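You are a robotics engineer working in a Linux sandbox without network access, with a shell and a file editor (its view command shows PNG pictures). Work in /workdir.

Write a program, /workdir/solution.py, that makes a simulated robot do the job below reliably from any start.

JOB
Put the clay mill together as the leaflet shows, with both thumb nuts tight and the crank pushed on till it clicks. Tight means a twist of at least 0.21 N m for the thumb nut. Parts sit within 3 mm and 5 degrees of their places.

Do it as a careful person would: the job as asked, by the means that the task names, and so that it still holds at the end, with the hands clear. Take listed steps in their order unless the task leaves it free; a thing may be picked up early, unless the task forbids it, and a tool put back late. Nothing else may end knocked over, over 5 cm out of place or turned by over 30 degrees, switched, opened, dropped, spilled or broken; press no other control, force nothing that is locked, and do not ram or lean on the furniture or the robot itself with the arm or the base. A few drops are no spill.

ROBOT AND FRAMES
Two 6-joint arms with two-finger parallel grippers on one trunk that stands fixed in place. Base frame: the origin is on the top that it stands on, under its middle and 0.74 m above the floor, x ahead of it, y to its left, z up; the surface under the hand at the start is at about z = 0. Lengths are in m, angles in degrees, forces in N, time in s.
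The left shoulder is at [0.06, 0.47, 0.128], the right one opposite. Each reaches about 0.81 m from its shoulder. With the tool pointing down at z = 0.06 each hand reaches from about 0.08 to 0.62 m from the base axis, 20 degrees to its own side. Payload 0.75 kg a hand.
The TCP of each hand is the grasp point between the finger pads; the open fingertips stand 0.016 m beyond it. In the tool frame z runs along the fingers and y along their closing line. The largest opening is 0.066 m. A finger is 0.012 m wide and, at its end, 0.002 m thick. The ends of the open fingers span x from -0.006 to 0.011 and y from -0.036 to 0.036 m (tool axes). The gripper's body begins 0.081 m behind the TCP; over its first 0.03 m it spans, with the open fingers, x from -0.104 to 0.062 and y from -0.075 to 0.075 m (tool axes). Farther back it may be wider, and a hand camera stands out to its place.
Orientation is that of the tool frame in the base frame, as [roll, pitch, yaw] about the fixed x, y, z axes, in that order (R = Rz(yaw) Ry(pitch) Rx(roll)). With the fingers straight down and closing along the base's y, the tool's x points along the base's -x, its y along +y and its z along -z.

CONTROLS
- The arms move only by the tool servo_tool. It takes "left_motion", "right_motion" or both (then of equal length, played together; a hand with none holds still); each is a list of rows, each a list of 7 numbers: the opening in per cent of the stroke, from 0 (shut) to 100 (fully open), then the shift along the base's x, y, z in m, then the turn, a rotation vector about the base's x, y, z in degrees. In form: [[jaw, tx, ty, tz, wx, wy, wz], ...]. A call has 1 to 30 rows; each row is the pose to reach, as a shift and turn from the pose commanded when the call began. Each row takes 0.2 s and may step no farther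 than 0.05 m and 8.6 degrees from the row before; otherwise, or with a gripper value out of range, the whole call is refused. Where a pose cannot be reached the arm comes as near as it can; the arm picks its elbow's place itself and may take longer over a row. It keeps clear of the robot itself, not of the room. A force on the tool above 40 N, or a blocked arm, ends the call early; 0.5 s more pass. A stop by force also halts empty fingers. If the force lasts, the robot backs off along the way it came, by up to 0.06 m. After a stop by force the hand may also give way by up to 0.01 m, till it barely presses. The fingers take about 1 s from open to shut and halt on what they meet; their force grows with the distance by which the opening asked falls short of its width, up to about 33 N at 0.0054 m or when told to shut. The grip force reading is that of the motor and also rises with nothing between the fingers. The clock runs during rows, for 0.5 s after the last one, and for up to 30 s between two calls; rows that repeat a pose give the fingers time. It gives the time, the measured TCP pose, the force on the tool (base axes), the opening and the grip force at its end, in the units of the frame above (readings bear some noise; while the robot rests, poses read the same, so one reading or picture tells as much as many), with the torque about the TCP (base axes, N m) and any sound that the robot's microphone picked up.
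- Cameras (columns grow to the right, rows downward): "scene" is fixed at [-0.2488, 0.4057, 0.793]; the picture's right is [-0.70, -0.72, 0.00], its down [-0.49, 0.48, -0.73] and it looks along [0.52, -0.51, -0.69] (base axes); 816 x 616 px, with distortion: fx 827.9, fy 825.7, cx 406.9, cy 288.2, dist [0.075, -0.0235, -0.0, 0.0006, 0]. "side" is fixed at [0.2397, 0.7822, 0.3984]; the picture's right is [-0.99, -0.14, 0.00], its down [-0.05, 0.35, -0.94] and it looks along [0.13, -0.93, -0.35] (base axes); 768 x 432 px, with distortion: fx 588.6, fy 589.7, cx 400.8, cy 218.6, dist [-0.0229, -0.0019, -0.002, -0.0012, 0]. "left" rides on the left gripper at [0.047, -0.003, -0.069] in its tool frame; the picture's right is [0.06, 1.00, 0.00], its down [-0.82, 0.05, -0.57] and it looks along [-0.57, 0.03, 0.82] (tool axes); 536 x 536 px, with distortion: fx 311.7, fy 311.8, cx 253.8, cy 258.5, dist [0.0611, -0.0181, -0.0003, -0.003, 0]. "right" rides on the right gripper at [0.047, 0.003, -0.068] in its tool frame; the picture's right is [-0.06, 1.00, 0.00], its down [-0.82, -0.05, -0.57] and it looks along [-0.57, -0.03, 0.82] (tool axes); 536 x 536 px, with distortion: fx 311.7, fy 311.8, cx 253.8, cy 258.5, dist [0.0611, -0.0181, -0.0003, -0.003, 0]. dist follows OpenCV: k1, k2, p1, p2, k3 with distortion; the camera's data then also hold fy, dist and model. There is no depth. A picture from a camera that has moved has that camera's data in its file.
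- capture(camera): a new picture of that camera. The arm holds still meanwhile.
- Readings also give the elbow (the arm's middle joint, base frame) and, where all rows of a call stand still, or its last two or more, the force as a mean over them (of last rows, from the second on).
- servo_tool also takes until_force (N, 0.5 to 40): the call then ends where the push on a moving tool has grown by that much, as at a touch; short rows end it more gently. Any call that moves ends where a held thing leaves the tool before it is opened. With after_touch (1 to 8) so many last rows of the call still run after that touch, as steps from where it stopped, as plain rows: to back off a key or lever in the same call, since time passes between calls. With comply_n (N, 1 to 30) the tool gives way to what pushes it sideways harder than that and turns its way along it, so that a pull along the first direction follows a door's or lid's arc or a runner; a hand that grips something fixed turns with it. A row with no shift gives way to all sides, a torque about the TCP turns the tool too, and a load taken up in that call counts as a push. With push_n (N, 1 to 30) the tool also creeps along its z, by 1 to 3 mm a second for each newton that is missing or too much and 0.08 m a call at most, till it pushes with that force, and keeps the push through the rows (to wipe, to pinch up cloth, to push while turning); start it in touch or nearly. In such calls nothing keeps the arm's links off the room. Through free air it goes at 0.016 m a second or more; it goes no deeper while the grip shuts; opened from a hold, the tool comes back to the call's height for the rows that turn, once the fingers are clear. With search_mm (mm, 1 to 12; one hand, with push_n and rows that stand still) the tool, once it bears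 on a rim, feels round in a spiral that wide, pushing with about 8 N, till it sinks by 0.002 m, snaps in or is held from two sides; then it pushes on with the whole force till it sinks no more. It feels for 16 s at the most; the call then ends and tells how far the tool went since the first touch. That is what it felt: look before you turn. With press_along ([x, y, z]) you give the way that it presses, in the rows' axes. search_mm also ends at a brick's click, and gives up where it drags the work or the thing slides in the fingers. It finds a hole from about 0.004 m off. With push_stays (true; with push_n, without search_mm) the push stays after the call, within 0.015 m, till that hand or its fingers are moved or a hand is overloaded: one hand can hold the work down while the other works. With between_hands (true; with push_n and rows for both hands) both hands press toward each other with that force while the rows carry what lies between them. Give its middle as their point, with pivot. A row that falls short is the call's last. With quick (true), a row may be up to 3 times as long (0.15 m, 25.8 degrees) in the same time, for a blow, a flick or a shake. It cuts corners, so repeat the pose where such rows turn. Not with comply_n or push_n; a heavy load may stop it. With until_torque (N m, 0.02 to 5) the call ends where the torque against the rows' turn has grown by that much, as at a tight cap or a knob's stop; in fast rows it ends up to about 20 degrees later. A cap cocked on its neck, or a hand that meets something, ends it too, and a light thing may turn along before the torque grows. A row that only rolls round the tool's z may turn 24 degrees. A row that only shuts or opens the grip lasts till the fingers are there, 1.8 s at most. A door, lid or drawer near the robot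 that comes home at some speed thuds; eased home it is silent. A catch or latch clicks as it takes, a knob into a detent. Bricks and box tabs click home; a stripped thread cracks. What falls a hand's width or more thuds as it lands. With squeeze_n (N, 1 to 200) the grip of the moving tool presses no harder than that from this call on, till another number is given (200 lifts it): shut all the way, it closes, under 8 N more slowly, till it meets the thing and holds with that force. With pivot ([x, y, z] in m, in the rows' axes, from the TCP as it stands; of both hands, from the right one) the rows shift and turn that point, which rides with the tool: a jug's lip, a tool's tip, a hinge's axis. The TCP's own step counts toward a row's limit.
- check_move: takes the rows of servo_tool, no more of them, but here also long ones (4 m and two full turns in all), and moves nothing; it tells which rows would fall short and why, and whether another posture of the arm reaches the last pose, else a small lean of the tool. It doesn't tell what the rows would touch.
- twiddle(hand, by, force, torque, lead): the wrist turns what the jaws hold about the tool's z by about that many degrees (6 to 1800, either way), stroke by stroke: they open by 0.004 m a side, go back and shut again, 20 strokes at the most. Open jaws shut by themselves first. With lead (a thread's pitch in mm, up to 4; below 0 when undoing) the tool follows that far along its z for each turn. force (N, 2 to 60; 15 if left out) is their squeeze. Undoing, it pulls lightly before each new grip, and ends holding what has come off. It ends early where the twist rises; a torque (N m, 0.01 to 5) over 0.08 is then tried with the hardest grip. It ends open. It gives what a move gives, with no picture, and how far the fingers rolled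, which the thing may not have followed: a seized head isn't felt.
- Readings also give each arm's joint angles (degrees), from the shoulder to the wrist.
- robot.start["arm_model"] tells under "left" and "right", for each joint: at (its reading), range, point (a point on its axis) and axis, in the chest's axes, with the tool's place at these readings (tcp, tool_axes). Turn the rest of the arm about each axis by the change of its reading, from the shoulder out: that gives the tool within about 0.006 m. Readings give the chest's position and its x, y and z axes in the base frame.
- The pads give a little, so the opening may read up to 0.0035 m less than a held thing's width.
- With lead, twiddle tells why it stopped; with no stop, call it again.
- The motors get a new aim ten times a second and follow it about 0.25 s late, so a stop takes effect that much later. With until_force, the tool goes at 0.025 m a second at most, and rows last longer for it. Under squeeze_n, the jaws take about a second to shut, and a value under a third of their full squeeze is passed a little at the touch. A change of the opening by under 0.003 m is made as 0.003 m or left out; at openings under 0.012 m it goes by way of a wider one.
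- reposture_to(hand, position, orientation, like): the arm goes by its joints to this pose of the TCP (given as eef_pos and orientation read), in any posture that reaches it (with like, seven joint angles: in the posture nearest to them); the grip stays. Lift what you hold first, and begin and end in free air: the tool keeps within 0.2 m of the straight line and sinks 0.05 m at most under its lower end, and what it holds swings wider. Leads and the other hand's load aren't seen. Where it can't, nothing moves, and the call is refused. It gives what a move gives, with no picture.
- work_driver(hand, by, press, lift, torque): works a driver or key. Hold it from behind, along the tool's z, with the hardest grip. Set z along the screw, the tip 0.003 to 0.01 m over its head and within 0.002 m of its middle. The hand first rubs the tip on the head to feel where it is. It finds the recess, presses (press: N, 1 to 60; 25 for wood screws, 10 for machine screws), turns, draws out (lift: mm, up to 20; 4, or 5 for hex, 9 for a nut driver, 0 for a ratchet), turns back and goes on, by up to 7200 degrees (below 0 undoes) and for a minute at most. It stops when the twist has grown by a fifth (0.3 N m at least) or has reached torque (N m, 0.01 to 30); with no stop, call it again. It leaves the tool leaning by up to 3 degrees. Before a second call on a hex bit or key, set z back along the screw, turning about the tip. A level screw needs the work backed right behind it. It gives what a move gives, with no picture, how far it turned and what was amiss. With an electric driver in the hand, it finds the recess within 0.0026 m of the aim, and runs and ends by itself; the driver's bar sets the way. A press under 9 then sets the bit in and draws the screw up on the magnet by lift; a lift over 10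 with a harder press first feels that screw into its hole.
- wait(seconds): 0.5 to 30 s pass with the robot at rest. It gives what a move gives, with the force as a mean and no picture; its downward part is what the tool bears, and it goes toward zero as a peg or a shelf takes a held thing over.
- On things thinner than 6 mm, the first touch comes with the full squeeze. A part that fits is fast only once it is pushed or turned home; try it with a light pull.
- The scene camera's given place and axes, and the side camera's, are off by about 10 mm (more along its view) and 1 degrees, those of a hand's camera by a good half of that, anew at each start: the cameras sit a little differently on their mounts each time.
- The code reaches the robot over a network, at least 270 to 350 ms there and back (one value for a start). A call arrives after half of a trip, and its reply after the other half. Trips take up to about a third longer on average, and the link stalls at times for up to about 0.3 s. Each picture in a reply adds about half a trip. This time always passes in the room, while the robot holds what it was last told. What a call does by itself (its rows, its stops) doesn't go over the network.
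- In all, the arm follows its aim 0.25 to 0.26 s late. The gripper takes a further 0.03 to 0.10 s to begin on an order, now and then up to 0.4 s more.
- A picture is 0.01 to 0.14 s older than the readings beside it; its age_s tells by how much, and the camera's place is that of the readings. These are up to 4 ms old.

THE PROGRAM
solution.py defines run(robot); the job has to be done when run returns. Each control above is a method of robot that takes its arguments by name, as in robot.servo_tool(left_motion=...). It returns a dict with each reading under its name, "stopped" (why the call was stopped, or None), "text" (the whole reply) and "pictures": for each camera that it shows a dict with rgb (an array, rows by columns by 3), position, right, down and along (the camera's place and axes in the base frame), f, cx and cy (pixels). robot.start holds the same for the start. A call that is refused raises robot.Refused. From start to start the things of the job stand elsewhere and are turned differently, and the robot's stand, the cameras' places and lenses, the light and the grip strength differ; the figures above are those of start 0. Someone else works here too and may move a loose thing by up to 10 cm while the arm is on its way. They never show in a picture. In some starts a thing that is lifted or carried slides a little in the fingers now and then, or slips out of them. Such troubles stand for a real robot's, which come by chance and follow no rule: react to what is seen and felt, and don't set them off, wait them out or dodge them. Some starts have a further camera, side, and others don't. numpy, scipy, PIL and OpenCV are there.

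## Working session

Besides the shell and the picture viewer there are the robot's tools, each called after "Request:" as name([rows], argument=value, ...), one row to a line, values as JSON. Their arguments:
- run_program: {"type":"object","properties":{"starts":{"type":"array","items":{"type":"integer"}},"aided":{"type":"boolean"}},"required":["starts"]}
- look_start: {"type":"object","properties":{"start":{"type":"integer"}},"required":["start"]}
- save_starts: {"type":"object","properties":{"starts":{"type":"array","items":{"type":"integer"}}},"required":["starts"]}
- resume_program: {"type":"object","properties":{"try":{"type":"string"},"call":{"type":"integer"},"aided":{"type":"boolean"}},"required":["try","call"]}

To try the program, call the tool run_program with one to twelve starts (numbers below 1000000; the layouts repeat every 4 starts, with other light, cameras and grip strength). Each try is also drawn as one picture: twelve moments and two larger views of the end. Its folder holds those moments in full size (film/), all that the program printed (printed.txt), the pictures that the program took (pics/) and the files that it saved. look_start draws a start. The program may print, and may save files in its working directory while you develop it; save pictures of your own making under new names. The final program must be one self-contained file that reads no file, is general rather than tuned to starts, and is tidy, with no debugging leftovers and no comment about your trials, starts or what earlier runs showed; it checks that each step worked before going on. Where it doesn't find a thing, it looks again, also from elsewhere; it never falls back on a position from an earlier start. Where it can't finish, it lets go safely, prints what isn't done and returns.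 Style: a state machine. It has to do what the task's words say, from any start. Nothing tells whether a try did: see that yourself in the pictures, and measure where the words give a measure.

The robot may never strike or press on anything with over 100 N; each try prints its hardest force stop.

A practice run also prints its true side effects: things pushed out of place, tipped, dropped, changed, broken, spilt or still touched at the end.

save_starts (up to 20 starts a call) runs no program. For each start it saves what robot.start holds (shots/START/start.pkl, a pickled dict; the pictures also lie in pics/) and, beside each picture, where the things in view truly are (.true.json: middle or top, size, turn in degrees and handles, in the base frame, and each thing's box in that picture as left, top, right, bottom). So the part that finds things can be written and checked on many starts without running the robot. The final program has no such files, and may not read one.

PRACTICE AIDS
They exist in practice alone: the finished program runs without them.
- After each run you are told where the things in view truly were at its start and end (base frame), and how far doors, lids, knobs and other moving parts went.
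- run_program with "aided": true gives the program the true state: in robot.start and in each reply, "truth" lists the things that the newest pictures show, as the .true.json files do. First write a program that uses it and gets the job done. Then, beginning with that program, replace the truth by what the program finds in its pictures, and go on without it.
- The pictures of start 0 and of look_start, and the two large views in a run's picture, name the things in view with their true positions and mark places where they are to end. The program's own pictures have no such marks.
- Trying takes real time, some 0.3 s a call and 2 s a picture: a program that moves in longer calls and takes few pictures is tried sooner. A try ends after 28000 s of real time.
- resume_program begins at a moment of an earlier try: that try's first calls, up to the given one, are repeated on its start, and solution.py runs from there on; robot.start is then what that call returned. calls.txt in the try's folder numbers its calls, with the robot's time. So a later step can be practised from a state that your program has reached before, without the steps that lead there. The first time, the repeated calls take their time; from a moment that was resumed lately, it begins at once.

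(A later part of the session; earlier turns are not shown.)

Request:
run_program(starts=[28,111,134,34,35,36,37,38,39,40,41,42], aided=true)

```text
start 28: the program ran to its end; ended at 4285 s after 1779 calls; force stops 0; side effects: none; picture: runs/022_start28/film.png
truly, at the start (base frame, m): brass bearing middle [0.176, 0.042, 0.011], turned -87.0 degrees; middle bearing middle [0.275, 0.046, 0.019], turned -86.0 degrees; top bearing middle [0.222, 0.229, 0.016], turned -65.0 degrees; bridge bar middle [0.407, -0.039, 0.006], turned -61.0 degrees; brass bearing middle [0.252, 0.093, 0.011], turned -103.0 degrees; middle bearing middle [0.202, 0.146, 0.019], turned -111.0 degrees; top bearing middle [0.36, 0.093, 0.016], turned -87.0 degrees; bridge bar middle [0.446, 0.063, 0.006], turned -116.0 degrees; drive roller middle [0.224, -0.4, 0.026], turned 33.0 degrees; top roller middle [0.286, -0.347, 0.026], turned -147.0 degrees; feed guide middle [0.405, -0.466, 0.009], turned -87.0 degrees; thumb nut middle [0.362, 0.146, 0.007], turned -82.0 degrees; thumb nut middle [0.507, 0.219, 0.007], turned -103.0 degrees; crank middle [0.435, -0.275, 0.01], turned 6.0 degrees; roller rest middle [0.252, -0.369, 0.014], turned -57.0 degrees; pegged heart middle [0.284, 0.401, 0.016], turned -92.0 degrees
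truly, at the end (base frame, m): brass bearing middle [0.28, -0.028, 0.061], turned 90.0 degrees; middle bearing middle [0.28, -0.028, 0.091], turned 90.0 degrees; top bearing middle [0.28, -0.028, 0.126], turned 90.0 degrees; bridge bar middle [0.28, -0.192, 0.149], turned -90.0 degrees; brass bearing middle [0.28, -0.192, 0.061], turned 90.0 degrees; middle bearing middle [0.28, -0.192, 0.091], turned 90.0 degrees; top bearing middle [0.28, -0.192, 0.126], turned 90.0 degrees; bridge bar middle [0.279, -0.029, 0.149], turned 90.0 degrees; drive roller middle [0.28, -0.12, 0.072], turned 0.0 degrees; top roller middle [0.28, -0.111, 0.11], turned 0.0 degrees; feed guide middle [0.233, -0.111, 0.094], turned -90.0 degrees; thumb nut middle [0.258, -0.192, 0.162], turned 35.0 degrees; thumb nut middle [0.258, -0.028, 0.162], turned -44.0 degrees; crank middle [0.28, -0.244, 0.049], turned 179.0 degrees; pegged heart middle [0.284, 0.401, 0.016], turned -92.0 degrees; pegged heart middle [0.284, 0.457, 0.016], turned -93.0 degrees
Setback at brass bearing (right), in CARRY: dev drop
Setback at top roller, in CARRY: dev drop
Setback at thumb nut (right), in SET_DOWN: dev drop
Setback at thumb nut (left), in GRASP: the fingers don't get down beside it
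Setback at crank, in SET_DOWN: dev drop
The clay mill is put together.
calls 1779 time 4285.3 cpu 253

start 111: the program ran to its end; ended at 2155 s after 1050 calls; force stops 0; side effects: none; picture: runs/022_start111/film.png
truly, at the start (base frame, m): brass bearing middle [0.123, 0.081, 0.011], turned -116.0 degrees; middle bearing middle [0.22, 0.206, 0.019], turned -116.0 degrees; top bearing middle [0.154, 0.226, 0.016], turned -86.0 degrees; bridge bar middle [0.364, 0.189, 0.006], turned -66.0 degrees; brass bearing middle [0.288, 0.176, 0.011], turned -85.0 degrees; middle bearing middle [0.304, 0.248, 0.019], turned -115.0 degrees; top bearing middle [0.243, 0.344, 0.016], turned -102.0 degrees; bridge bar middle [0.404, 0.267, 0.006], turned -99.0 degrees; drive roller middle [0.246, -0.313, 0.026], turned 1.0 degrees; top roller middle [0.327, -0.302, 0.026], turned -179.0 degrees; feed guide middle [0.401, -0.322, 0.009], turned -89.0 degrees; thumb nut middle [0.458, 0.193, 0.007], turned -81.0 degrees; thumb nut middle [0.474, 0.25, 0.007], turned -59.0 degrees; crank middle [0.454, -0.153, 0.01], turned 20.0 degrees; roller rest middle [0.286, -0.302, 0.014], turned -89.0 degrees; header sign middle [0.225, -0.695, 0.044], turned 0.0 degrees
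truly, at the end (base frame, m): brass bearing middle [0.28, -0.092, 0.061], turned 90.0 degrees; middle bearing middle [0.22, 0.206, 0.019], turned -116.0 degrees; top bearing middle [0.154, 0.226, 0.016], turned -86.0 degrees; bridge bar middle [0.364, 0.189, 0.006], turned -66.0 degrees; brass bearing middle [0.28, 0.072, 0.061], turned -90.0 degrees; middle bearing middle [0.304, 0.248, 0.019], turned -115.0 degrees; top bearing middle [0.243, 0.344, 0.016], turned -102.0 degrees; bridge bar middle [0.404, 0.267, 0.006], turned -99.0 degrees; drive roller middle [0.243, -0.312, 0.026], turned 1.0 degrees; top roller middle [0.322, -0.304, 0.026], turned 1.0 degrees; feed guide middle [0.401, -0.322, 0.009], turned -89.0 degrees; thumb nut middle [0.458, 0.193, 0.007], turned -81.0 degrees; thumb nut middle [0.474, 0.25, 0.007], turned -59.0 degrees; crank middle [0.454, -0.153, 0.01], turned 20.0 degrees; pegged heart middle [0.284, 0.501, 0.016], turned -92.0 degrees; pegged bear middle [0.23, 0.501, 0.016], turned -84.0 degrees
Setback at brass bearing (right), in CARRY: dev drop
Setback at drive roller, in CARRY: dev drop
Setback at drive roller, in CHOOSE: no hand can take it
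Setback at drive roller, in CHOOSE: no hand can take it
Setback at drive roller, in CHOOSE: no hand can take it
Setback at drive roller, in CHOOSE: no hand can take it
Setback at drive roller, in SURVEY: it isn't to be seen
Setback at drive roller, in VERIFY: it isn't in its seat
Setback at drive roller, in SURVEY: it isn't to be seen
Setback at drive roller, in VERIFY: it isn't in its seat
Setback at drive roller, in SURVEY: it isn't to be seen
Setback at drive roller, in VERIFY: it isn't in its seat
Setback at drive roller, in SURVEY: it isn't to be seen
Setback at drive roller, in VERIFY: it isn't in its seat
Not done: drive roller, middle bearing (right), middle bearing (left), top roller, top bearing (right), top bearing (left), bridge bar (right), bridge bar (left), thumb nut (right), thumb nut (left), feed guide, crank
calls 1050 time 2154.7 cpu 376

start 134: the program ran to its end; ended at 3569 s after 1400 calls; force stops 0; side effects: none; picture: runs/022_start134/film.png
truly, at the start (base frame, m): brass bearing middle [0.114, 0.137, 0.011], turned -129.0 degrees; middle bearing middle [0.307, 0.167, 0.019], turned -103.0 degrees; top bearing middle [0.165, 0.321, 0.016], turned -93.0 degrees; bridge bar middle [0.419, 0.072, 0.006], turned -55.0 degrees; brass bearing middle [0.192, 0.131, 0.011], turned -111.0 degrees; middle bearing middle [0.211, 0.235, 0.019], turned -104.0 degrees; top bearing middle [0.296, 0.31, 0.016], turned -94.0 degrees; bridge bar middle [0.382, 0.236, 0.006], turned -61.0 degrees; drive roller middle [0.119, -0.24, 0.026], turned 5.0 degrees; top roller middle [0.199, -0.222, 0.026], turned -175.0 degrees; feed guide middle [0.44, -0.34, 0.009], turned -60.0 degrees; thumb nut middle [0.46, 0.203, 0.007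], turned -88.0 degrees; thumb nut middle [0.362, 0.369, 0.007], turned -123.0 degrees; crank middle [0.501, -0.158, 0.01], turned 1.0 degrees; pegged star middle [0.343, 0.501, 0.016], turned -97.0 degrees; minute hand middle [0.446, 0.48, 0.006], turned -90.0 degrees
truly, at the end (base frame, m): brass bearing middle [0.28, -0.092, 0.061], turned 90.0 degrees; middle bearing middle [0.28, 0.072, 0.091], turned -90.0 degrees; top bearing middle [0.28, 0.072, 0.126], turned -90.0 degrees; bridge bar middle [0.279, 0.073, 0.149], turned -90.0 degrees; brass bearing middle [0.28, 0.072, 0.061], turned -90.0 degrees; middle bearing middle [0.28, -0.092, 0.091], turned 90.0 degrees; top bearing middle [0.28, -0.092, 0.126], turned 90.0 degrees; bridge bar middle [0.279, -0.092, 0.149], turned 90.0 degrees; drive roller middle [0.28, -0.02, 0.072], turned 0.0 degrees; top roller middle [0.28, -0.011, 0.11], turned 180.0 degrees; feed guide middle [0.233, -0.011, 0.094], turned -90.0 degrees; thumb nut middle [0.258, 0.072, 0.162], turned 61.0 degrees; thumb nut middle [0.258, -0.092, 0.162], turned -27.0 degrees; crank middle [0.28, -0.144, 0.049], turned 176.0 degrees; pegged heart middle [0.284, 0.501, 0.016], turned -92.0 degrees; pegged bear middle [0.23, 0.501, 0.016], turned -84.0 degrees
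Setback at thumb nut (right), in SET_DOWN: dev drop
Setback at feed guide, in CARRY: dev drop
Setback at crank, in CARRY: dev drop
The clay mill is put together.
calls 1400 time 3569.1 cpu 168

start 34: the program ran to its end; ended at 7536 s after 2919 calls; force stops 0; side effects: none; picture: runs/022_start34/film.png
truly, at the start (base frame, m): brass bearing middle [0.114, 0.137, 0.011], turned -129.0 degrees; middle bearing middle [0.307, 0.167, 0.019], turned -103.0 degrees; top bearing middle [0.165, 0.321, 0.016], turned -93.0 degrees; bridge bar middle [0.419, 0.072, 0.006], turned -55.0 degrees; brass bearing middle [0.192, 0.131, 0.011], turned -111.0 degrees; middle bearing middle [0.211, 0.235, 0.019], turned -104.0 degrees; top bearing middle [0.296, 0.31, 0.016], turned -94.0 degrees; bridge bar middle [0.382, 0.236, 0.006], turned -61.0 degrees; drive roller middle [0.119, -0.24, 0.026], turned 5.0 degrees; top roller middle [0.199, -0.222, 0.026], turned -175.0 degrees; feed guide middle [0.44, -0.34, 0.009], turned -60.0 degrees; thumb nut middle [0.46, 0.203, 0.007], turned -88.0 degrees; thumb nut middle [0.362, 0.369, 0.007], turned -123.0 degrees; crank middle [0.501, -0.158, 0.01], turned 1.0 degrees; header sign middle [0.225, -0.695, 0.044], turned 0.0 degrees; pegged heart middle [0.284, 0.501, 0.016], turned -92.0 degrees
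truly, at the end (base frame, m): brass bearing middle [0.28, -0.092, 0.061], turned 90.0 degrees; middle bearing middle [0.28, 0.072, 0.091], turned -90.0 degrees; top bearing middle [0.28, 0.072, 0.126], turned -90.0 degrees; bridge bar middle [0.279, 0.073, 0.149], turned -90.0 degrees; brass bearing middle [0.28, 0.072, 0.061], turned -90.0 degrees; middle bearing middle [0.28, -0.092, 0.091], turned 90.0 degrees; top bearing middle [0.28, -0.092, 0.126], turned 90.0 degrees; bridge bar middle [0.281, -0.093, 0.149], turned 90.0 degrees; drive roller middle [0.28, -0.022, 0.072], turned 0.0 degrees; top roller middle [0.28, -0.011, 0.11], turned -180.0 degrees; feed guide middle [0.44, -0.34, 0.009], turned -60.0 degrees; thumb nut middle [0.46, 0.203, 0.007], turned -88.0 degrees; thumb nut middle [0.258, -0.092, 0.162], turned 87.0 degrees; crank middle [0.501, -0.158, 0.01], turned 1.0 degrees; pegged heart middle [0.284, 0.501, 0.016], turned -92.0 degrees; pegged bear middle [0.23, 0.501, 0.016], turned -84.0 degrees
Setback at brass bearing (right), in SET_DOWN: dev drop
Setback at thumb nut (right), in SET_DOWN: dev drop
Setback at thumb nut (right), in INSERT: it doesn't go into its seat
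Setback at thumb nut (right), in INSERT: it doesn't go into its seat
Setback at thumb nut (right), in INSERT: it doesn't go into its seat
Setback at thumb nut (right), in INSERT: it doesn't go into its seat
Setback at thumb nut (right), in INSERT: it doesn't go into its seat
Setback at thumb nut (right), in SET_DOWN: something is in the way of putting it down
Setback at thumb nut (right), in INSERT: it doesn't go into its seat
Setback at thumb nut (right), in INSERT: it doesn't go into its seat
Setback at thumb nut (right), in INSERT: it doesn't go into its seat
Setback at thumb nut (right), in INSERT: it doesn't go into its seat
Not done: thumb nut (right), thumb nut (left), feed guide, crank
calls 2919 time 7536.3 cpu 221

start 35: the program ran to its end; ended at 2083 s after 1020 calls; force stops 0; side effects: none; picture: runs/022_start35/film.png
truly, at the start (base frame, m): brass bearing middle [0.123, 0.081, 0.011], turned -116.0 degrees; middle bearing middle [0.22, 0.206, 0.019], turned -116.0 degrees; top bearing middle [0.154, 0.226, 0.016], turned -86.0 degrees; bridge bar middle [0.364, 0.189, 0.006], turned -66.0 degrees; brass bearing middle [0.288, 0.176, 0.011], turned -85.0 degrees; middle bearing middle [0.304, 0.248, 0.019], turned -115.0 degrees; top bearing middle [0.243, 0.344, 0.016], turned -102.0 degrees; bridge bar middle [0.404, 0.267, 0.006], turned -99.0 degrees; drive roller middle [0.246, -0.313, 0.026], turned 1.0 degrees; top roller middle [0.327, -0.302, 0.026], turned -179.0 degrees; feed guide middle [0.401, -0.322, 0.009], turned -89.0 degrees; thumb nut middle [0.458, 0.193, 0.007], turned -81.0 degrees; thumb nut middle [0.474, 0.25, 0.007], turned -59.0 degrees; crank middle [0.454, -0.153, 0.01], turned 20.0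 degrees; roller rest middle [0.286, -0.302, 0.014], turned -89.0 degrees; header sign middle [0.225, -0.695, 0.044], turned 0.0 degrees
truly, at the end (base frame, m): brass bearing middle [0.28, -0.092, 0.061], turned 90.0 degrees; middle bearing middle [0.22, 0.206, 0.019], turned -116.0 degrees; top bearing middle [0.154, 0.226, 0.016], turned -86.0 degrees; bridge bar middle [0.364, 0.189, 0.006], turned -66.0 degrees; brass bearing middle [0.28, 0.072, 0.061], turned -90.0 degrees; middle bearing middle [0.304, 0.248, 0.019], turned -115.0 degrees; top bearing middle [0.243, 0.344, 0.016], turned -102.0 degrees; bridge bar middle [0.404, 0.267, 0.006], turned -99.0 degrees; drive roller middle [0.238, -0.312, 0.026], turned 1.0 degrees; top roller middle [0.317, -0.303, 0.026], turned 1.0 degrees; feed guide middle [0.401, -0.322, 0.009], turned -89.0 degrees; thumb nut middle [0.458, 0.193, 0.007], turned -81.0 degrees; thumb nut middle [0.474, 0.25, 0.007], turned -59.0 degrees; crank middle [0.454, -0.153, 0.01], turned 20.0 degrees; pegged heart middle [0.284, 0.501, 0.016], turned -92.0 degrees; pegged bear middle [0.23, 0.501, 0.016], turned -84.0 degrees
Setback at drive roller, in CARRY: dev drop
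Setback at drive roller, in CHOOSE: no hand can take it
Setback at drive roller, in CHOOSE: no hand can take it
Setback at drive roller, in CHOOSE: no hand can take it
Setback at drive roller, in CHOOSE: no hand can take it
Setback at drive roller, in SURVEY: it isn't to be seen
Setback at drive roller, in VERIFY: it isn't in its seat
Setback at drive roller, in SURVEY: it isn't to be seen
Setback at drive roller, in VERIFY: it isn't in its seat
Setback at drive roller, in SURVEY: it isn't to be seen
Setback at drive roller, in VERIFY: it isn't in its seat
Setback at drive roller, in SURVEY: it isn't to be seen
Setback at drive roller, in VERIFY: it isn't in its seat
Not done: drive roller, middle bearing (right), middle bearing (left), top roller, top bearing (right), top bearing (left), bridge bar (right), bridge bar (left), thumb nut (right), thumb nut (left), feed guide, crank
calls 1020 time 2082.5 cpu 346

start 36: the program ran to its end; ended at 4238 s after 1854 calls; force stops 0; side effects: mill crank is still touched; picture: runs/022_start36/film.png
truly, at the start (base frame, m): brass bearing middle [0.176, 0.042, 0.011], turned -87.0 degrees; middle bearing middle [0.275, 0.046, 0.019], turned -86.0 degrees; top bearing middle [0.222, 0.229, 0.016], turned -65.0 degrees; bridge bar middle [0.407, -0.039, 0.006], turned -61.0 degrees; brass bearing middle [0.252, 0.093, 0.011], turned -103.0 degrees; middle bearing middle [0.202, 0.146, 0.019], turned -111.0 degrees; top bearing middle [0.36, 0.093, 0.016], turned -87.0 degrees; bridge bar middle [0.446, 0.063, 0.006], turned -116.0 degrees; drive roller middle [0.224, -0.4, 0.026], turned 33.0 degrees; top roller middle [0.286, -0.347, 0.026], turned -147.0 degrees; feed guide middle [0.405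, -0.466, 0.009], turned -87.0 degrees; thumb nut middle [0.362, 0.146, 0.007], turned -82.0 degrees; thumb nut middle [0.507, 0.219, 0.007], turned -103.0 degrees; crank middle [0.435, -0.275, 0.01], turned 6.0 degrees; roller rest middle [0.252, -0.369, 0.014], turned -57.0 degrees; pegged heart middle [0.284, 0.401, 0.016], turned -92.0 degrees
truly, at the end (base frame, m): brass bearing middle [0.28, -0.192, 0.061], turned -90.0 degrees; middle bearing middle [0.28, -0.029, 0.091], turned 90.0 degrees; top bearing middle [0.28, -0.028, 0.126], turned -90.0 degrees; bridge bar middle [0.279, -0.193, 0.149], turned -90.0 degrees; brass bearing middle [0.28, -0.028, 0.061], turned -90.0 degrees; middle bearing middle [0.28, -0.192, 0.091], turned 90.0 degrees; top bearing middle [0.28, -0.192, 0.126], turned 90.0 degrees; bridge bar middle [0.279, -0.029, 0.149], turned 90.0 degrees; drive roller middle [0.28, -0.122, 0.072], turned 0.0 degrees; top roller middle [0.279, -0.359, 0.026], turned -42.0 degrees; feed guide middle [0.233, -0.111, 0.094], turned -90.0 degrees; thumb nut middle [0.258, -0.028, 0.162], turned 92.0 degrees; thumb nut middle [0.258, -0.192, 0.162], turned 107.0 degrees; crank middle [0.435, -0.276, 0.065], turned 6.0 degrees; roller rest middle [0.245, -0.375, 0.014], turned -56.0 degrees; pegged heart middle [0.284, 0.401, 0.016], turned -92.0 degrees
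Setback at top roller, in CARRY: dev drop
Setback at top roller, in CHOOSE: no hand can take it
Setback at top roller, in CHOOSE: no hand can take it
Setback at top roller, in CHOOSE: no hand can take it
Setback at top roller, in CHOOSE: no hand can take it
Setback at top roller, in SURVEY: it isn't to be seen
Setback at top roller, in VERIFY: it isn't in its seat
Setback at top roller, in SURVEY: it isn't to be seen
Setback at top bearing (left), in APPROACH: it doesn't lie where it was seen
Setback at thumb nut (right), in SET_DOWN: dev drop
Setback at feed guide, in CARRY: dev drop
Traceback (most recent call last):
  File "solution.py", line 2283, in run
    else: Job(R).run()
          ~~~~~~~~~~^^
  File "solution.py", line 1547, in run
    state = getattr(self, state.name.lower())()
  File "solution.py", line 2232, in g
    say('%s n=%d t=%.0f %s %s'%(state.name,R.n,R.t,self.todo[0].name if self.todo else '',self.hand.side));return f(self)
                                                                                                                  ~^^^^^^
  File "solution.py", line 1844, in carry
    self.go(self.tool_for(gate))
    ~~~~~~~^^^^^^^^^^^^^^^^^^^^^
  File "solution.py", line 2262, in dropping
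    share,tilt=DROPS[key].pop(0);h=j.hand;w=j.way_to(goal);tools=[t for a,b in zip([h.tool]+w,w) for t in between(a,b,22,6)]
                                                                                   ~~~~~~~~^~
TypeError: can only concatenate list (not "NoneType") to list

calls 1854 time 4237.6 cpu 319

start 37: the program ran to its end; ended at 3690 s after 1502 calls; force stops 0; side effects: none; picture: runs/022_start37/film.png
truly, at the start (base frame, m): brass bearing middle [0.15, 0.116, 0.011], turned -64.0 degrees; middle bearing middle [0.221, 0.222, 0.019], turned -113.0 degrees; top bearing middle [0.286, 0.373, 0.016], turned -80.0 degrees; bridge bar middle [0.412, 0.182, 0.006], turned -65.0 degrees; brass bearing middle [0.279, 0.148, 0.011], turned -116.0 degrees; middle bearing middle [0.296, 0.226, 0.019], turned -101.0 degrees; top bearing middle [0.226, 0.311, 0.016], turned -86.0 degrees; bridge bar middle [0.379, 0.242, 0.006], turned -78.0 degrees; drive roller middle [0.199, -0.317, 0.026], turned -14.0 degrees; top roller middle [0.281, -0.327, 0.026], turned 166.0 degrees; feed guide middle [0.447, -0.34, 0.009], turned -85.0 degrees; thumb nut middle [0.345, 0.298, 0.007], turned -67.0 degrees; thumb nut middle [0.432, 0.317, 0.007], turned -96.0 degrees; crank middle [0.436, -0.129, 0.01], turned -12.0 degrees; pegged heart middle [0.284, 0.501, 0.016], turned -92.0 degrees; pegged star middle [0.343, 0.501, 0.016], turned -97.0 degrees
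truly, at the end (base frame, m): brass bearing middle [0.28, 0.072, 0.061], turned -90.0 degrees; middle bearing middle [0.28, -0.092, 0.091], turned 90.0 degrees; top bearing middle [0.28, -0.092, 0.126], turned 90.0 degrees; bridge bar middle [0.279, 0.072, 0.149], turned -90.0 degrees; middle bearing middle [0.28, 0.072, 0.091], turned -90.0 degrees; top bearing middle [0.28, 0.072, 0.126], turned -90.0 degrees; bridge bar middle [0.28, -0.092, 0.149], turned 90.0 degrees; drive roller middle [0.28, -0.02, 0.072], turned 0.0 degrees; top roller middle [0.28, -0.01, 0.11], turned 180.0 degrees; feed guide middle [0.233, -0.01, 0.094], turned -90.0 degrees; thumb nut middle [0.258, 0.072, 0.162], turned 72.0 degrees; thumb nut middle [0.258, -0.092, 0.162], turned -5.0 degrees; crank middle [0.28, -0.144, 0.049], turned 179.0 degrees; pegged heart middle [0.284, 0.501, 0.016], turned -92.0 degrees; pegged bear middle [0.23, 0.501, 0.016], turned -84.0 degrees; pegged star middle [0.343, 0.501, 0.016], turned -97.0 degrees
Setback at brass bearing (right), in APPROACH: it doesn't lie where it was seen
Setback at top roller, in CARRY: dev drop
Setback at top bearing (left), in CARRY: dev drop
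Setback at thumb nut (right), in SET_DOWN: dev drop
Setback at thumb nut (left), in SET_DOWN: dev drop
The clay mill is put together.
calls 1502 time 3689.9 cpu 204

start 38: the program ran to its end; ended at 3194 s after 1292 calls; force stops 0; side effects: none; picture: runs/022_start38/film.png
truly, at the start (base frame, m): brass bearing middle [0.114, 0.137, 0.011], turned -129.0 degrees; middle bearing middle [0.307, 0.167, 0.019], turned -103.0 degrees; top bearing middle [0.165, 0.321, 0.016], turned -93.0 degrees; bridge bar middle [0.419, 0.072, 0.006], turned -55.0 degrees; brass bearing middle [0.192, 0.131, 0.011], turned -111.0 degrees; middle bearing middle [0.211, 0.235, 0.019], turned -104.0 degrees; top bearing middle [0.296, 0.31, 0.016], turned -94.0 degrees; bridge bar middle [0.382, 0.236, 0.006], turned -61.0 degrees; drive roller middle [0.119, -0.24, 0.026], turned 5.0 degrees; top roller middle [0.199, -0.222, 0.026], turned -175.0 degrees; feed guide middle [0.44, -0.34, 0.009], turned -60.0 degrees; thumb nut middle [0.46, 0.203, 0.007], turned -88.0 degrees; thumb nut middle [0.362, 0.369, 0.007], turned -123.0 degrees; crank middle [0.501, -0.158, 0.01], turned 1.0 degrees; header sign middle [0.225, -0.695, 0.044], turned 0.0 degrees; pegged heart middle [0.284, 0.501, 0.016], turned -92.0 degrees
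truly, at the end (base frame, m): brass bearing middle [0.28, -0.092, 0.061], turned 90.0 degrees; middle bearing middle [0.28, 0.072, 0.091], turned -90.0 degrees; top bearing middle [0.28, 0.072, 0.126], turned -90.0 degrees; bridge bar middle [0.28, 0.072, 0.149], turned -90.0 degrees; brass bearing middle [0.28, 0.072, 0.061], turned -90.0 degrees; middle bearing middle [0.28, -0.092, 0.091], turned 90.0 degrees; top bearing middle [0.28, -0.092, 0.126], turned 90.0 degrees; bridge bar middle [0.279, -0.092, 0.149], turned 90.0 degrees; drive roller middle [0.28, -0.02, 0.072], turned 0.0 degrees; top roller middle [0.28, -0.011, 0.11], turned 0.0 degrees; feed guide middle [0.233, -0.01, 0.094], turned -90.0 degrees; thumb nut middle [0.258, 0.072, 0.162], turned 50.0 degrees; thumb nut middle [0.258, -0.092, 0.162], turned -25.0 degrees; crank middle [0.28, -0.144, 0.049], turned 179.0 degrees; pegged heart middle [0.284, 0.501, 0.016], turned -92.0 degrees; pegged bear middle [0.23, 0.501, 0.016], turned -84.0 degrees
Setback at brass bearing (right), in SET_DOWN: the left arm stopped on its way: stopped in row 8 (left hand): the held thing left the tool; the commanded pose is now the measured one
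Setback at feed guide, in CARRY: dev drop
Setback at crank, in SET_DOWN: dev drop
The clay mill is put together.
calls 1292 time 3193.9 cpu 163

start 39: the program ran to its end; ended at 2652 s after 1154 calls; force stops 12, the hardest at 54 N; side effects: none; picture: runs/022_start39/film.png
truly, at the start (base frame, m): brass bearing middle [0.123, 0.081, 0.011], turned -116.0 degrees; middle bearing middle [0.22, 0.206, 0.019], turned -116.0 degrees; top bearing middle [0.154, 0.226, 0.016], turned -86.0 degrees; bridge bar middle [0.364, 0.188, 0.006], turned -66.0 degrees; brass bearing middle [0.288, 0.176, 0.011], turned -85.0 degrees; middle bearing middle [0.304, 0.248, 0.019], turned -115.0 degrees; top bearing middle [0.243, 0.343, 0.016], turned -102.0 degrees; bridge bar middle [0.404, 0.266, 0.006], turned -99.0 degrees; drive roller middle [0.246, -0.313, 0.026], turned 1.0 degrees; top roller middle [0.327, -0.302, 0.026], turned -179.0 degrees; feed guide middle [0.401, -0.322, 0.009], turned -89.0 degrees; thumb nut middle [0.459, 0.193, 0.007], turned -81.0 degrees; thumb nut middle [0.474, 0.25, 0.007], turned -59.0 degrees; crank middle [0.454, -0.153, 0.01], turned 20.0 degrees; pegged star middle [0.343, 0.501, 0.016], turned -97.0 degrees; minute hand middle [0.446, 0.48, 0.006], turned -90.0 degrees
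truly, at the end (base frame, m): brass bearing middle [0.28, -0.092, 0.061], turned 90.0 degrees; middle bearing middle [0.28, 0.072, 0.091], turned -90.0 degrees; top bearing middle [0.154, 0.226, 0.016], turned -86.0 degrees; bridge bar middle [0.364, 0.188, 0.006], turned -66.0 degrees; brass bearing middle [0.28, 0.072, 0.061], turned -90.0 degrees; middle bearing middle [0.28, -0.092, 0.091], turned 90.0 degrees; top bearing middle [0.279, -0.092, 0.187], turned -90.0 degrees; bridge bar middle [0.404, 0.266, 0.006], turned -99.0 degrees; drive roller middle [0.28, -0.021, 0.072], turned 0.0 degrees; top roller middle [0.28, -0.093, 0.154], turned 0.0 degrees; feed guide middle [0.401, -0.322, 0.009], turned -89.0 degrees; thumb nut middle [0.459, 0.193, 0.007], turned -81.0 degrees; thumb nut middle [0.474, 0.25, 0.007], turned -59.0 degrees; crank middle [0.454, -0.153, 0.01], turned 20.0 degrees; pegged heart middle [0.284, 0.501, 0.016], turned -92.0 degrees; pegged bear middle [0.23, 0.501, 0.016], turned -84.0 degrees
ring (right), in INSERT: the right arm stopped on its way: stopped in row 6 (right hand): the force on the tool passed its limit at 46 N (the readings are from after the stop); the commanded pose is now the measured one
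Setback at top bearing (right), in INSERT: the right arm stopped on its way: stopped in row 3 (right hand): the force on the tool passed its limit at 41 N (the readings are from after the stop); the commanded pose is now the measured one
Setback at top bearing (right), in INSERT: the right arm stopped on its way: stopped in row 5 (right hand): the force on the tool passed its limit at 44 N (the readings are from after the stop); the commanded pose is now the measured one
Setback at top bearing (right), in INSERT: the right arm stopped on its way: stopped in row 6 (right hand): the force on the tool passed its limit at 44 N (the readings are from after the stop); the commanded pose is now the measured one
Setback at top bearing (right), in INSERT: the right arm stopped on its way: stopped in row 3 (right hand): the force on the tool passed its limit at 43 N (the readings are from after the stop); the commanded pose is now the measured one
Setback at top bearing (right), in INSERT: the right arm stopped on its way: stopped in row 5 (right hand): the arm was blocked (hand on something outside); the commanded pose is now the measured one
Setback at top bearing (right), in INSERT: the right arm stopped on its way: stopped in row 6 (right hand): the force on the tool passed its limit at 46 N (the readings are from after the stop); the commanded pose is now the measured one
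Setback at top bearing (right), in INSERT: the right arm stopped on its way: stopped in row 6 (right hand): the force on the tool passed its limit at 50 N (the readings are from after the stop); the commanded pose is now the measured one
Setback at top bearing (right), in INSERT: the right arm stopped on its way: stopped in row 5 (right hand): the force on the tool passed its limit at 43 N (the readings are from after the stop); the commanded pose is now the measured one
Setback at top bearing (right), in INSERT: the right arm stopped on its way: stopped in row 6 (right hand): the force on the tool passed its limit at 45 N (the readings are from after the stop); the commanded pose is now the measured one
Not done: top bearing (right), top bearing (left), bridge bar (right), bridge bar (left), thumb nut (right), thumb nut (left), feed guide, crank
calls 1154 time 2652.0 cpu 178

start 40: the program ran to its end; ended at 3740 s after 1555 calls; force stops 0; side effects: none; picture: runs/022_start40/film.png
truly, at the start (base frame, m): brass bearing middle [0.176, 0.042, 0.011], turned -87.0 degrees; middle bearing middle [0.275, 0.046, 0.019], turned -86.0 degrees; top bearing middle [0.222, 0.229, 0.016], turned -65.0 degrees; bridge bar middle [0.407, -0.039, 0.006], turned -61.0 degrees; brass bearing middle [0.252, 0.093, 0.011], turned -103.0 degrees; middle bearing middle [0.202, 0.146, 0.019], turned -111.0 degrees; top bearing middle [0.36, 0.093, 0.016], turned -87.0 degrees; bridge bar middle [0.446, 0.063, 0.006], turned -116.0 degrees; drive roller middle [0.224, -0.4, 0.026], turned 33.0 degrees; top roller middle [0.286, -0.347, 0.026], turned -147.0 degrees; feed guide middle [0.405, -0.466, 0.009], turned -87.0 degrees; thumb nut middle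 [0.362, 0.146, 0.007], turned -82.0 degrees; thumb nut middle [0.507, 0.219, 0.007], turned -103.0 degrees; crank middle [0.435, -0.275, 0.01], turned 6.0 degrees; roller rest middle [0.252, -0.369, 0.014], turned -57.0 degrees; pegged heart middle [0.284, 0.401, 0.016], turned -92.0 degrees
truly, at the end (base frame, m): brass bearing middle [0.28, -0.192, 0.061], turned -90.0 degrees; middle bearing middle [0.28, -0.028, 0.091], turned 90.0 degrees; top bearing middle [0.28, -0.028, 0.126], turned 90.0 degrees; bridge bar middle [0.279, -0.193, 0.149], turned -90.0 degrees; brass bearing middle [0.28, -0.028, 0.061], turned -90.0 degrees; middle bearing middle [0.28, -0.192, 0.091], turned 90.0 degrees; top bearing middle [0.28, -0.192, 0.126], turned 90.0 degrees; bridge bar middle [0.28, -0.028, 0.149], turned 90.0 degrees; drive roller middle [0.28, -0.12, 0.072], turned 0.0 degrees; top roller middle [0.28, -0.111, 0.11], turned -180.0 degrees; feed guide middle [0.233, -0.111, 0.094], turned -90.0 degrees; thumb nut middle [0.258, -0.192, 0.162], turned 51.0 degrees; thumb nut middle [0.258, -0.028, 0.162], turned -37.0 degrees; crank middle [0.279, -0.244, 0.049], turned 178.0 degrees; pegged heart middle [0.284, 0.401, 0.016], turned -92.0 degrees; pegged bear middle [0.23, 0.401, 0.016], turned -84.0 degrees
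Setback at brass bearing (right), in APPROACH: it doesn't lie where it was seen
Setback at middle bearing (left), in SET_DOWN: dev drop
Setback at bridge bar (right), in CARRY: dev drop
Setback at thumb nut (left), in SET_DOWN: dev drop
Setback at feed guide, in CARRY: dev drop
Setback at crank, in CARRY: dev drop
The clay mill is put together.
calls 1555 time 3740.2 cpu 261

start 41: the program ran to its end; ended at 7724 s after 2938 calls; force stops 0; side effects: none; picture: runs/022_start41/film.png
truly, at the start (base frame, m): brass bearing middle [0.15, 0.116, 0.011], turned -64.0 degrees; middle bearing middle [0.221, 0.222, 0.019], turned -113.0 degrees; top bearing middle [0.286, 0.373, 0.016], turned -80.0 degrees; bridge bar middle [0.412, 0.181, 0.006], turned -65.0 degrees; brass bearing middle [0.279, 0.148, 0.011], turned -116.0 degrees; middle bearing middle [0.296, 0.226, 0.019], turned -101.0 degrees; top bearing middle [0.226, 0.311, 0.016], turned -86.0 degrees; bridge bar middle [0.379, 0.242, 0.006], turned -78.0 degrees; drive roller middle [0.199, -0.317, 0.026], turned -14.0 degrees; top roller middle [0.28, -0.327, 0.026], turned 166.0 degrees; feed guide middle [0.447, -0.34, 0.009], turned -85.0 degrees; thumb nut middle [0.345, 0.298, 0.007], turned -67.0 degrees; thumb nut middle [0.432, 0.317, 0.007], turned -96.0 degrees; crank middle [0.435, -0.129, 0.01], turned -12.0 degrees; roller rest middle [0.241, -0.317, 0.014], turned -104.0 degrees; pegged heart middle [0.284, 0.501, 0.016], turned -92.0 degrees
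truly, at the end (base frame, m): brass bearing middle [0.28, -0.093, 0.061], turned -90.0 degrees; middle bearing middle [0.28, 0.072, 0.091], turned -90.0 degrees; top bearing middle [0.28, -0.092, 0.126], turned 89.0 degrees; bridge bar middle [0.281, 0.071, 0.149], turned -90.0 degrees; brass bearing middle [0.28, 0.072, 0.061], turned -90.0 degrees; middle bearing middle [0.28, -0.092, 0.091], turned 90.0 degrees; top bearing middle [0.28, 0.072, 0.126], turned -90.0 degrees; bridge bar middle [0.279, -0.093, 0.149], turned 90.0 degrees; drive roller middle [0.28, -0.022, 0.072], turned 0.0 degrees; top roller middle [0.28, -0.01, 0.11], turned 180.0 degrees; feed guide middle [0.447, -0.34, 0.009], turned -85.0 degrees; thumb nut middle [0.258, -0.092, 0.162], turned 151.0 degrees; thumb nut middle [0.835, 0.651, 0.013], turned 32.0 degrees; crank middle [0.435, -0.129, 0.01], turned -12.0 degrees; pegged heart middle [0.284, 0.501, 0.016], turned -92.0 degrees; pegged bear middle [0.23, 0.501, 0.016], turned -84.0 degrees
Setback at middle bearing (right), in APPROACH: it doesn't lie where it was seen
Setback at thumb nut (right), in SET_DOWN: dev drop
Setback at thumb nut (left), in CARRY: dev drop
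Setback at thumb nut (left), in INSERT: it doesn't go into its seat
Setback at thumb nut (left), in INSERT: it doesn't go into its seat
Setback at thumb nut (left), in INSERT: it doesn't go into its seat
Setback at thumb nut (left), in INSERT: it doesn't go into its seat
Setback at thumb nut (left), in INSERT: it doesn't go into its seat
Setback at thumb nut (left), in INSERT: it doesn't go into its seat
Setback at thumb nut (left), in INSERT: it doesn't go into its seat
Setback at thumb nut (left), in INSERT: it doesn't go into its seat
Setback at thumb nut (left), in INSERT: it doesn't go into its seat
Setback at thumb nut (left), in INSERT: it doesn't go into its seat
Setback at thumb nut (left), in TIGHTEN: it isn't on its stud
Setback at thumb nut (left), in VERIFY: it isn't in its seat
Not done: thumb nut (left), feed guide, crank
calls 2938 time 7723.6 cpu 231

start 42: the program ran to its end; ended at 2820 s after 1408 calls; force stops 0; side effects: none; picture: runs/022_start42/film.png
truly, at the start (base frame, m): brass bearing middle [0.114, 0.137, 0.011], turned -129.0 degrees; middle bearing middle [0.307, 0.167, 0.019], turned -103.0 degrees; top bearing middle [0.165, 0.321, 0.016], turned -93.0 degrees; bridge bar middle [0.419, 0.072, 0.006], turned -55.0 degrees; brass bearing middle [0.192, 0.131, 0.011], turned -111.0 degrees; middle bearing middle [0.211, 0.235, 0.019], turned -104.0 degrees; top bearing middle [0.296, 0.31, 0.016], turned -94.0 degrees; bridge bar middle [0.382, 0.236, 0.006], turned -61.0 degrees; drive roller middle [0.119, -0.24, 0.026], turned 5.0 degrees; top roller middle [0.199, -0.222, 0.026], turned -175.0 degrees; feed guide middle [0.44, -0.34, 0.009], turned -60.0 degrees; thumb nut middle [0.46, 0.203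, 0.007], turned -88.0 degrees; thumb nut middle [0.362, 0.369, 0.007], turned -123.0 degrees; crank middle [0.501, -0.158, 0.01], turned 1.0 degrees; pegged star middle [0.343, 0.501, 0.016], turned -97.0 degrees; pegged heart middle [0.284, 0.501, 0.016], turned -92.0 degrees
truly, at the end (base frame, m): brass bearing middle [0.28, 0.072, 0.061], turned -90.0 degrees; middle bearing middle [0.307, 0.167, 0.019], turned -103.0 degrees; top bearing middle [0.165, 0.321, 0.016], turned -93.0 degrees; bridge bar middle [0.419, 0.072, 0.006], turned -55.0 degrees; brass bearing middle [0.28, -0.092, 0.061], turned -90.0 degrees; middle bearing middle [0.211, 0.235, 0.019], turned -104.0 degrees; top bearing middle [0.296, 0.31, 0.016], turned -94.0 degrees; bridge bar middle [0.382, 0.236, 0.006], turned -61.0 degrees; drive roller middle [0.118, -0.231, 0.026], turned 5.0 degrees; top roller middle [0.198, -0.223, 0.026], turned -175.0 degrees; feed guide middle [0.44, -0.34, 0.009], turned -60.0 degrees; thumb nut middle [0.46, 0.203, 0.007], turned -88.0 degrees; thumb nut middle [0.362, 0.369, 0.007], turned -123.0 degrees; crank middle [0.501, -0.158, 0.01], turned 1.0 degrees; pegged heart middle [0.284, 0.501, 0.016], turned -92.0 degrees; pegged bear middle [0.23, 0.501, 0.016], turned -84.0 degrees
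Setback at brass bearing (right), in APPROACH: it doesn't lie where it was seen
Setback at brass bearing (left), in SET_DOWN: dev drop
Setback at drive roller, in CARRY: dev drop
Setback at drive roller, in CHOOSE: no hand can take it
Setback at drive roller, in CHOOSE: no hand can take it
Setback at drive roller, in CHOOSE: no hand can take it
Setback at drive roller, in CHOOSE: no hand can take it
Setback at drive roller, in SURVEY: it isn't to be seen
Setback at drive roller, in VERIFY: it isn't in its seat
Setback at drive roller, in CHOOSE: no hand can take it
Setback at drive roller, in SURVEY: it isn't to be seen
Setback at drive roller, in VERIFY: it isn't in its seat
Setback at drive roller, in SURVEY: it isn't to be seen
Setback at drive roller, in VERIFY: it isn't in its seat
Setback at drive roller, in SURVEY: it isn't to be seen
Not done: drive roller, middle bearing (right), middle bearing (left), top roller, top bearing (right), top bearing (left), bridge bar (right), bridge bar (left), thumb nut (right), thumb nut (left), feed guide, crank
calls 1408 time 2820.0 cpu 408
```

```bash
cd /workdir; for s in 36 39; do echo == $s; grep -v '!!check' runs/022_start$s/debug.txt | awk '/CHOOSE.*top roller/{f=1} /CHOOSE.*top bearing/{f=0} f' | cut -c1-170 | grep -v "^RECOVER\|^CHOOSE"| head -60; done
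```

```text
== 36
  chose 0.1s right [ 294. -348.   26.] ease 36.33 lean 0.0 yaw -57 w 36 spot []
APPROACH n=417 t=1048 top roller right
  again 478_right GRASP [ 287.28 -350.43   26.  ] 33.5 score 0.9
GRASP n=424 t=1062 top roller right
  there 481_right [ 287.63 -350.19   26.  ] 33.51 support 0.85
  hold 489_right 0.68 0.5 open 35.5 [ 0.61 -0.03 -1.81 -0.1   1.4  -0.13]
CARRY n=434 t=1088 top roller right
   !![436 servo_tool] ['heard: thud']
  DEV DROP [ 297.23 -336.93  212.71]
PRINT Setback at top roller, in CARRY: dev drop
SURVEY n=439 t=1099 top roller right
  examine 3s 529_right top roll [ 286. -360.   26.] 138 0.78 -> top roll [ 286. -360.   26.] -41 0.85
PRINT Setback at top roller, in CHOOSE: no hand can take it
SURVEY n=474 t=1152 top roller right
  examine 3s 562_right top roll [ 286. -361.   26.] 138 0.53 -> top roll [ 285. -360.   26.] -41 0.85
PRINT Setback at top roller, in CHOOSE: no hand can take it
SURVEY n=507 t=1200 top roller right
  examine 3s 596_right top roll [ 286. -361.   26.] 138 0.32 -> top roll [ 285. -360.   26.] -41 0.85
PRINT Setback at top roller, in CHOOSE: no hand can take it
SURVEY n=540 t=1249 top roller right
  examine 3s 704_right top roll [ 286. -361.   26.] 138 0.19 -> top roll [ 285. -360.   26.] -41 0.84
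PRINT Setback at top roller, in CHOOSE: no hand can take it
SURVEY n=645 t=1444 top roller right
PRINT Setback at top roller, in SURVEY: it isn't to be seen
VERIFY n=781 t=1709 top roller right
  sight 0.91 0.12 frame [-2.05 -2.79 -1.7   0.21  0.15 -0.12]
  seat 845_right [0. 0. 0. 0. 0. 0.] 0.0 0.0
  sight 0.83 0.53 frame [-0.32 -0.78  0.7   0.21  0.01  0.09]
  seat 850_right [-2.1  -0.26  0.45 -0.08  0.17  0.05] 0.35 0.72
  sight 0.75 0.58 frame [-0.34  0.52  0.44  0.27 -0.04  0.02]
  seat 853_right [ 1.02 -0.13  1.4   0.12 -0.13 -0.24] 0.25 0.99
PRINT Setback at top roller, in VERIFY: it isn't in its seat
SURVEY n=792 t=1727 top roller right
PRINT Setback at top roller, in SURVEY: it isn't to be seen
VERIFY n=923 t=1988 top roller right
  sight 0.9 0.13 frame [-1.57 -2.36 -2.26  0.15  0.17  0.  ]
  seat 990_right [0. 0. 0. 0. 0. 0.] 0.0 0.0
  sight 0.81 0.55 frame [-0.14 -0.49  0.51  0.12  0.01  0.09]
  seat 994_right [-1.87  0.64 -2.67 -0.06  0.16 -0.11] 0.39 0.76
  sight 0.76 0.56 frame [-0.09  0.52  0.57  0.25 -0.06  0.03]
  seat 997_right [ 1.06 -0.21  0.83 -0.15 -0.1   0.06] 0.25 0.89
== 39
  chose 0.1s right [ 329. -303.   26.] ease 24.28 lean 0.0 yaw 90 w 36 spot []
APPROACH n=348 t=879 top roller right
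  again 401_right GRASP [ 327.57 -302.9    26.  ] 0.29 score 0.89
GRASP n=352 t=885 top roller right
  there 405_right [ 327.46 -302.91   26.  ] 0.2 support 0.84
  hold 413_right 0.72 0.53 open 35.2 [ 0.14  0.48 -4.13  0.9   1.58  0.27]
CARRY n=363 t=915 top roller right
  DEV DROP [300.56 -88.72 211.5 ]
PRINT Setback at top roller, in CARRY: dev drop
SURVEY n=368 t=928 top roller right
PRINT Setback at top roller, in SURVEY: it isn't to be seen
VERIFY n=507 t=1214 top roller right
  sight 0.0 0.0 frame [0. 0. 0. 0. 0. 0.]
  seat 563_right [0. 0. 0. 0. 0. 0.] 0.0 0.0
  sight 0.71 0.45 frame [ 0.36  0.22  0.29 -0.11 -0.01 -0.07]
  seat 568_right [-1.27  0.4  -2.67  0.39  0.11  0.41] 0.43 0.65
  sight 0.53 0.49 frame [ 0.73 -0.17  1.18 -0.06 -0.17  0.15]
  seat 571_right [ 0.86 -0.47  1.97  0.01 -0.04 -0.41] 0.27 0.97
```

```bash
cd /workdir && for s in 34; do echo == $s; grep -v '!!check' runs/022_start$s/debug.txt | awk '/CHOOSE.*thumb nut/{f=1} f' | cut -c1-170 | head -75; done
```

```text
== 34
CHOOSE n=742 t=1780 thumb nut (right) left
  chose 3.1s left [363. 369.   7.] ease 15.95 lean 0.0 yaw -15 w 28 spot [(array([140.,  40.]), array([0., 0., 1.]))]
APPROACH n=743 t=1780 thumb nut (right) left
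  again 812_left GRASP [362.78 367.97   7.  ] -3.23 score 0.8
GRASP n=750 t=1798 thumb nut (right) left
  there 814_left [362.91 367.65   7.  ] -2.68 support 0.85
  hold 822_left 0.77 0.76 open 26.2 [-1.23  0.39  1.22  0.73  1.92  0.14]
SET_DOWN n=759 t=1818 thumb nut (right) left
  DEV DROP [260.18 213.93 100.59]
PRINT Setback at thumb nut (right), in SET_DOWN: dev drop
RECOVER n=763 t=1827 thumb nut (right) left
SURVEY n=765 t=1830 thumb nut (right) left
  examine 2s 861_left thumb nu [317. 222.   7.] 0 0.96 -> thumb nu [317. 221.   7.] 3 0.82
CHOOSE n=798 t=1874 thumb nut (right) left
  chose 3.7s left [317. 221.   7.] ease 15.96 lean 0.0 yaw -41 w 28 spot [(array([140.,  40.]), array([0., 0., 1.]))]
APPROACH n=799 t=1874 thumb nut (right) left
  again 865_left GRASP [316.85 221.95   7.  ] 10.83 score 0.84
GRASP n=802 t=1885 thumb nut (right) left
  there 867_left [316.59 221.71   7.  ] 10.57 support 0.84
  hold 875_left 0.76 0.8 open 26.9 [-1.37  0.23  0.42  0.23  2.08 -0.23]
SET_DOWN n=811 t=1905 thumb nut (right) left
  hold 881_left 0.84 0.81 open 26.9 [-0.77  0.24 -0.18  0.62  2.93 -0.23]
  feed to -1.0 -> 1.75 n 824 [ 0.51 -2.06  1.75 -0.45  0.03 -0.53] F [-0.6 -2.7  5.1]
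CHOOSE n=828 t=1950 thumb nut (right) left
  chose 0.3s right [140.  40.   7.] ease 36.44 lean 0.0 yaw 119 w 28 spot []
APPROACH n=832 t=1959 thumb nut (right) right
  again 902_right GRASP [140.61  43.59   7.  ] -37.7 score 0.69
GRASP n=838 t=1972 thumb nut (right) right
  there 904_right [140.22  43.79   7.  ] -37.82 support 0.73
  hold 912_right 0.71 0.84 open 26.9 [ 0.48  0.08 -2.91 -0.08 -0.18  0.07]
CARRY n=848 t=1997 thumb nut (right) right
  hold 919_right 0.71 0.83 open 26.9 [   0.22   -0.03   -2.5    -0.31    0.24 -136.94]
  sight 0.93 0.15 frame [-0.01  0.89  0.79  0.16 -0.06  0.14] off [ 0.1   0.35 28.98  0.71 -0.59 -0.19]
INSERT n=855 t=2015 thumb nut (right) right
  hold 921_right 0.67 0.83 open 26.9 [   0.42   -0.11   -2.78   -0.83    0.64 -136.94]
  sight 0.94 0.13 frame [-0.35  0.76  0.82  0.17 -0.05  0.12] off [-1.22 -0.88 21.96  0.88 -0.51 -0.1 ]
  lined [0. 0. 0.] [-0.44 -0.16 12.89 -0.17  0.15  0.21] [-1.1 -2.5 -0.5]
  feed to 6.1 -> 2.49 n 862 [ 0.21 -0.37  2.49 -0.3   0.16  0.21] F [1.5 3.2 1.2]
  roll 320 True j6 159.53 [ 0.31 -0.81 -0.56] [1.7 3.  4.1] 0.08 26.9
  roll -320 True j6 -159.98 [ 0.51  1.72 10.72] [3.4 6.  0.3] 0.02 26.2
  hold 940_right 0.7 0.81 open 26.2 [   0.61   -0.09   -2.9    -0.38    1.05 -136.94]
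  sight 0.94 0.14 frame [-0.13  0.82  0.53  0.18 -0.01  0.15] off [-0.13  1.02 15.45 -0.62  0.97  0.24]
  lined [0. 0. 0.] [-0.55  0.06 15.81  0.4  -0.2  -0.28] [-0.1  0.7 -0.3]
  feed to 6.1 -> 6.05 n 880 [-0.42 -0.28  6.05  0.47 -0.41 -0.18] F [ 0.1 -0.5  0.2]
  roll 319 True j6 158.65 [ 0.38 -0.73 -0.09] [2.8 3.9 1.3] -0.01 26.2
  roll -319 True j6 -159.45 [ 0.34  1.51 11.77] [2.6 5.4 0.6] 0.02 26.2
  hold 959_right 0.7 0.81 open 26.2 [   0.74    0.02   -0.75    0.28    1.08 -136.95]
  sight 0.94 0.14 frame [-0.21  0.77  0.75  0.2  -0.04  0.14] off [-0.25  0.7  11.72 -0.51  0.66  0.12]
  lined [1.98 1.98 0.  ] [ 2.79  1.01 13.5   0.1  -0.02  0.13] [-0.4 -0.4  1. ]
  feed to 6.1 -> 8.59 n 900 [ 0.59  0.5   8.59  0.45 -0.1   0.3 ] F [1.6 2.7 3.3]
  roll 320 True j6 158.9 [ 0.47 -0.31 -0.23] [0.2 0.6 2.1] -0.01 26.2
  roll -319 True j6 -159.01 [ 2.47  3.78 10.45] [ 2.6  5.3 -0.1] -0.02 26.2
  hold 980_right 0.76 0.8 open 26.2 [   0.49   -0.01   -0.44    0.79    1.02 -136.95]
  sight 0.94 0.15 frame [ 0.01  0.99  0.83  0.22 -0.01  0.11] off [ 2.91  3.79 18.1  -0.61  0.51 -0.11]
  lined [-1.98 -1.98  0.  ] [-1.65 -2.5  14.88  0.32 -0.02  0.1 ] [0.4 0.1 0.3]
  feed to 6.1 -> 3.2 n 921 [ 1.43  0.34  3.2   0.66 -0.23  0.23] F [1.2 1.6 1.4]
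  roll 319 True j6 159.21 [ 0.01 -1.54 -0.94] [2.3 4.7 5.4] 0.05 26.2
  roll -320 True j6 -158.92 [-1.68 -0.57  9.4 ] [2.8 6.2 1.6] 0.02 26.2
  hold 1001_right 0.74 0.79 open 26.2 [   0.4    -0.07   -0.46    1.42    1.1  -136.95]
  sight 0.93 0.12 frame [-0.06  1.07  0.94  0.14 -0.04  0.16] off [-1.84 -1.37 14.18 -0.67  0.6   0.23]
  lined [-1.98  1.98  0.  ] [-2.67  1.64 13.14  0.21  0.13  0.16] [1.3 0.3 0.1]
  feed to 6.1 -> 7.99 n 941 [-0.91  0.41  7.99  0.68 -0.24  0.35] F [-0.5  1.   6.8]
  roll 319 True j6 158.97 [ 0.43 -1.24 -0.95] [1.6 1.4 3.4] 0.03 26.2
  roll -319 True j6 -158.88 [-1.45  3.72  9.9 ] [2.3 4.  0.6] -0.01 26.2
  hold 1022_right 0.74 0.79 open 26.2 [   0.3    -0.06   -0.36    1.89    1.07 -136.95]
  sight 0.93 0.14 frame [-0.08  0.71  0.53  0.19 -0.02  0.15] off [-1.31  4.14 18.26 -0.61  0.2   0.68]
  lined [ 1.98 -1.98  0.  ] [ 1.5  -1.28 13.96  0.4  -0.15 -0.48] [-0.4  0.6 -0.3]
  feed to 6.1 -> 8.29 n 962 [-0.25  0.78  8.29  0.74 -0.37 -0.3 ] F [ 0.2 -1.7  3.4]
  roll 319 True j6 158.24 [ 0.44 -0.87 -0.74] [1.6 3.6 1. ] 0.02 26.2
  roll -319 True j6 -158.64 [ 2.14 -0.23 11.07] [ 3.4  5.4 -0.3] -0.02 26.2
PRINT Setback at thumb nut (right), in INSERT: it doesn't go into its seat
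RECOVER n=975 t=2351 thumb nut (right) right
SET_DOWN n=978 t=2356 thumb nut (right) right
  hold 1061_right 0.72 0.79 open 26.2 [   0.12   -0.2    -0.26    2.52    1.26 -136.94]
  feed to -1.0 -> 1.02 n 1004 [ 1.05  1.98  1.02  0.69 -0.15  0.2 ] F [-0.7 -1.6  4.9]
```

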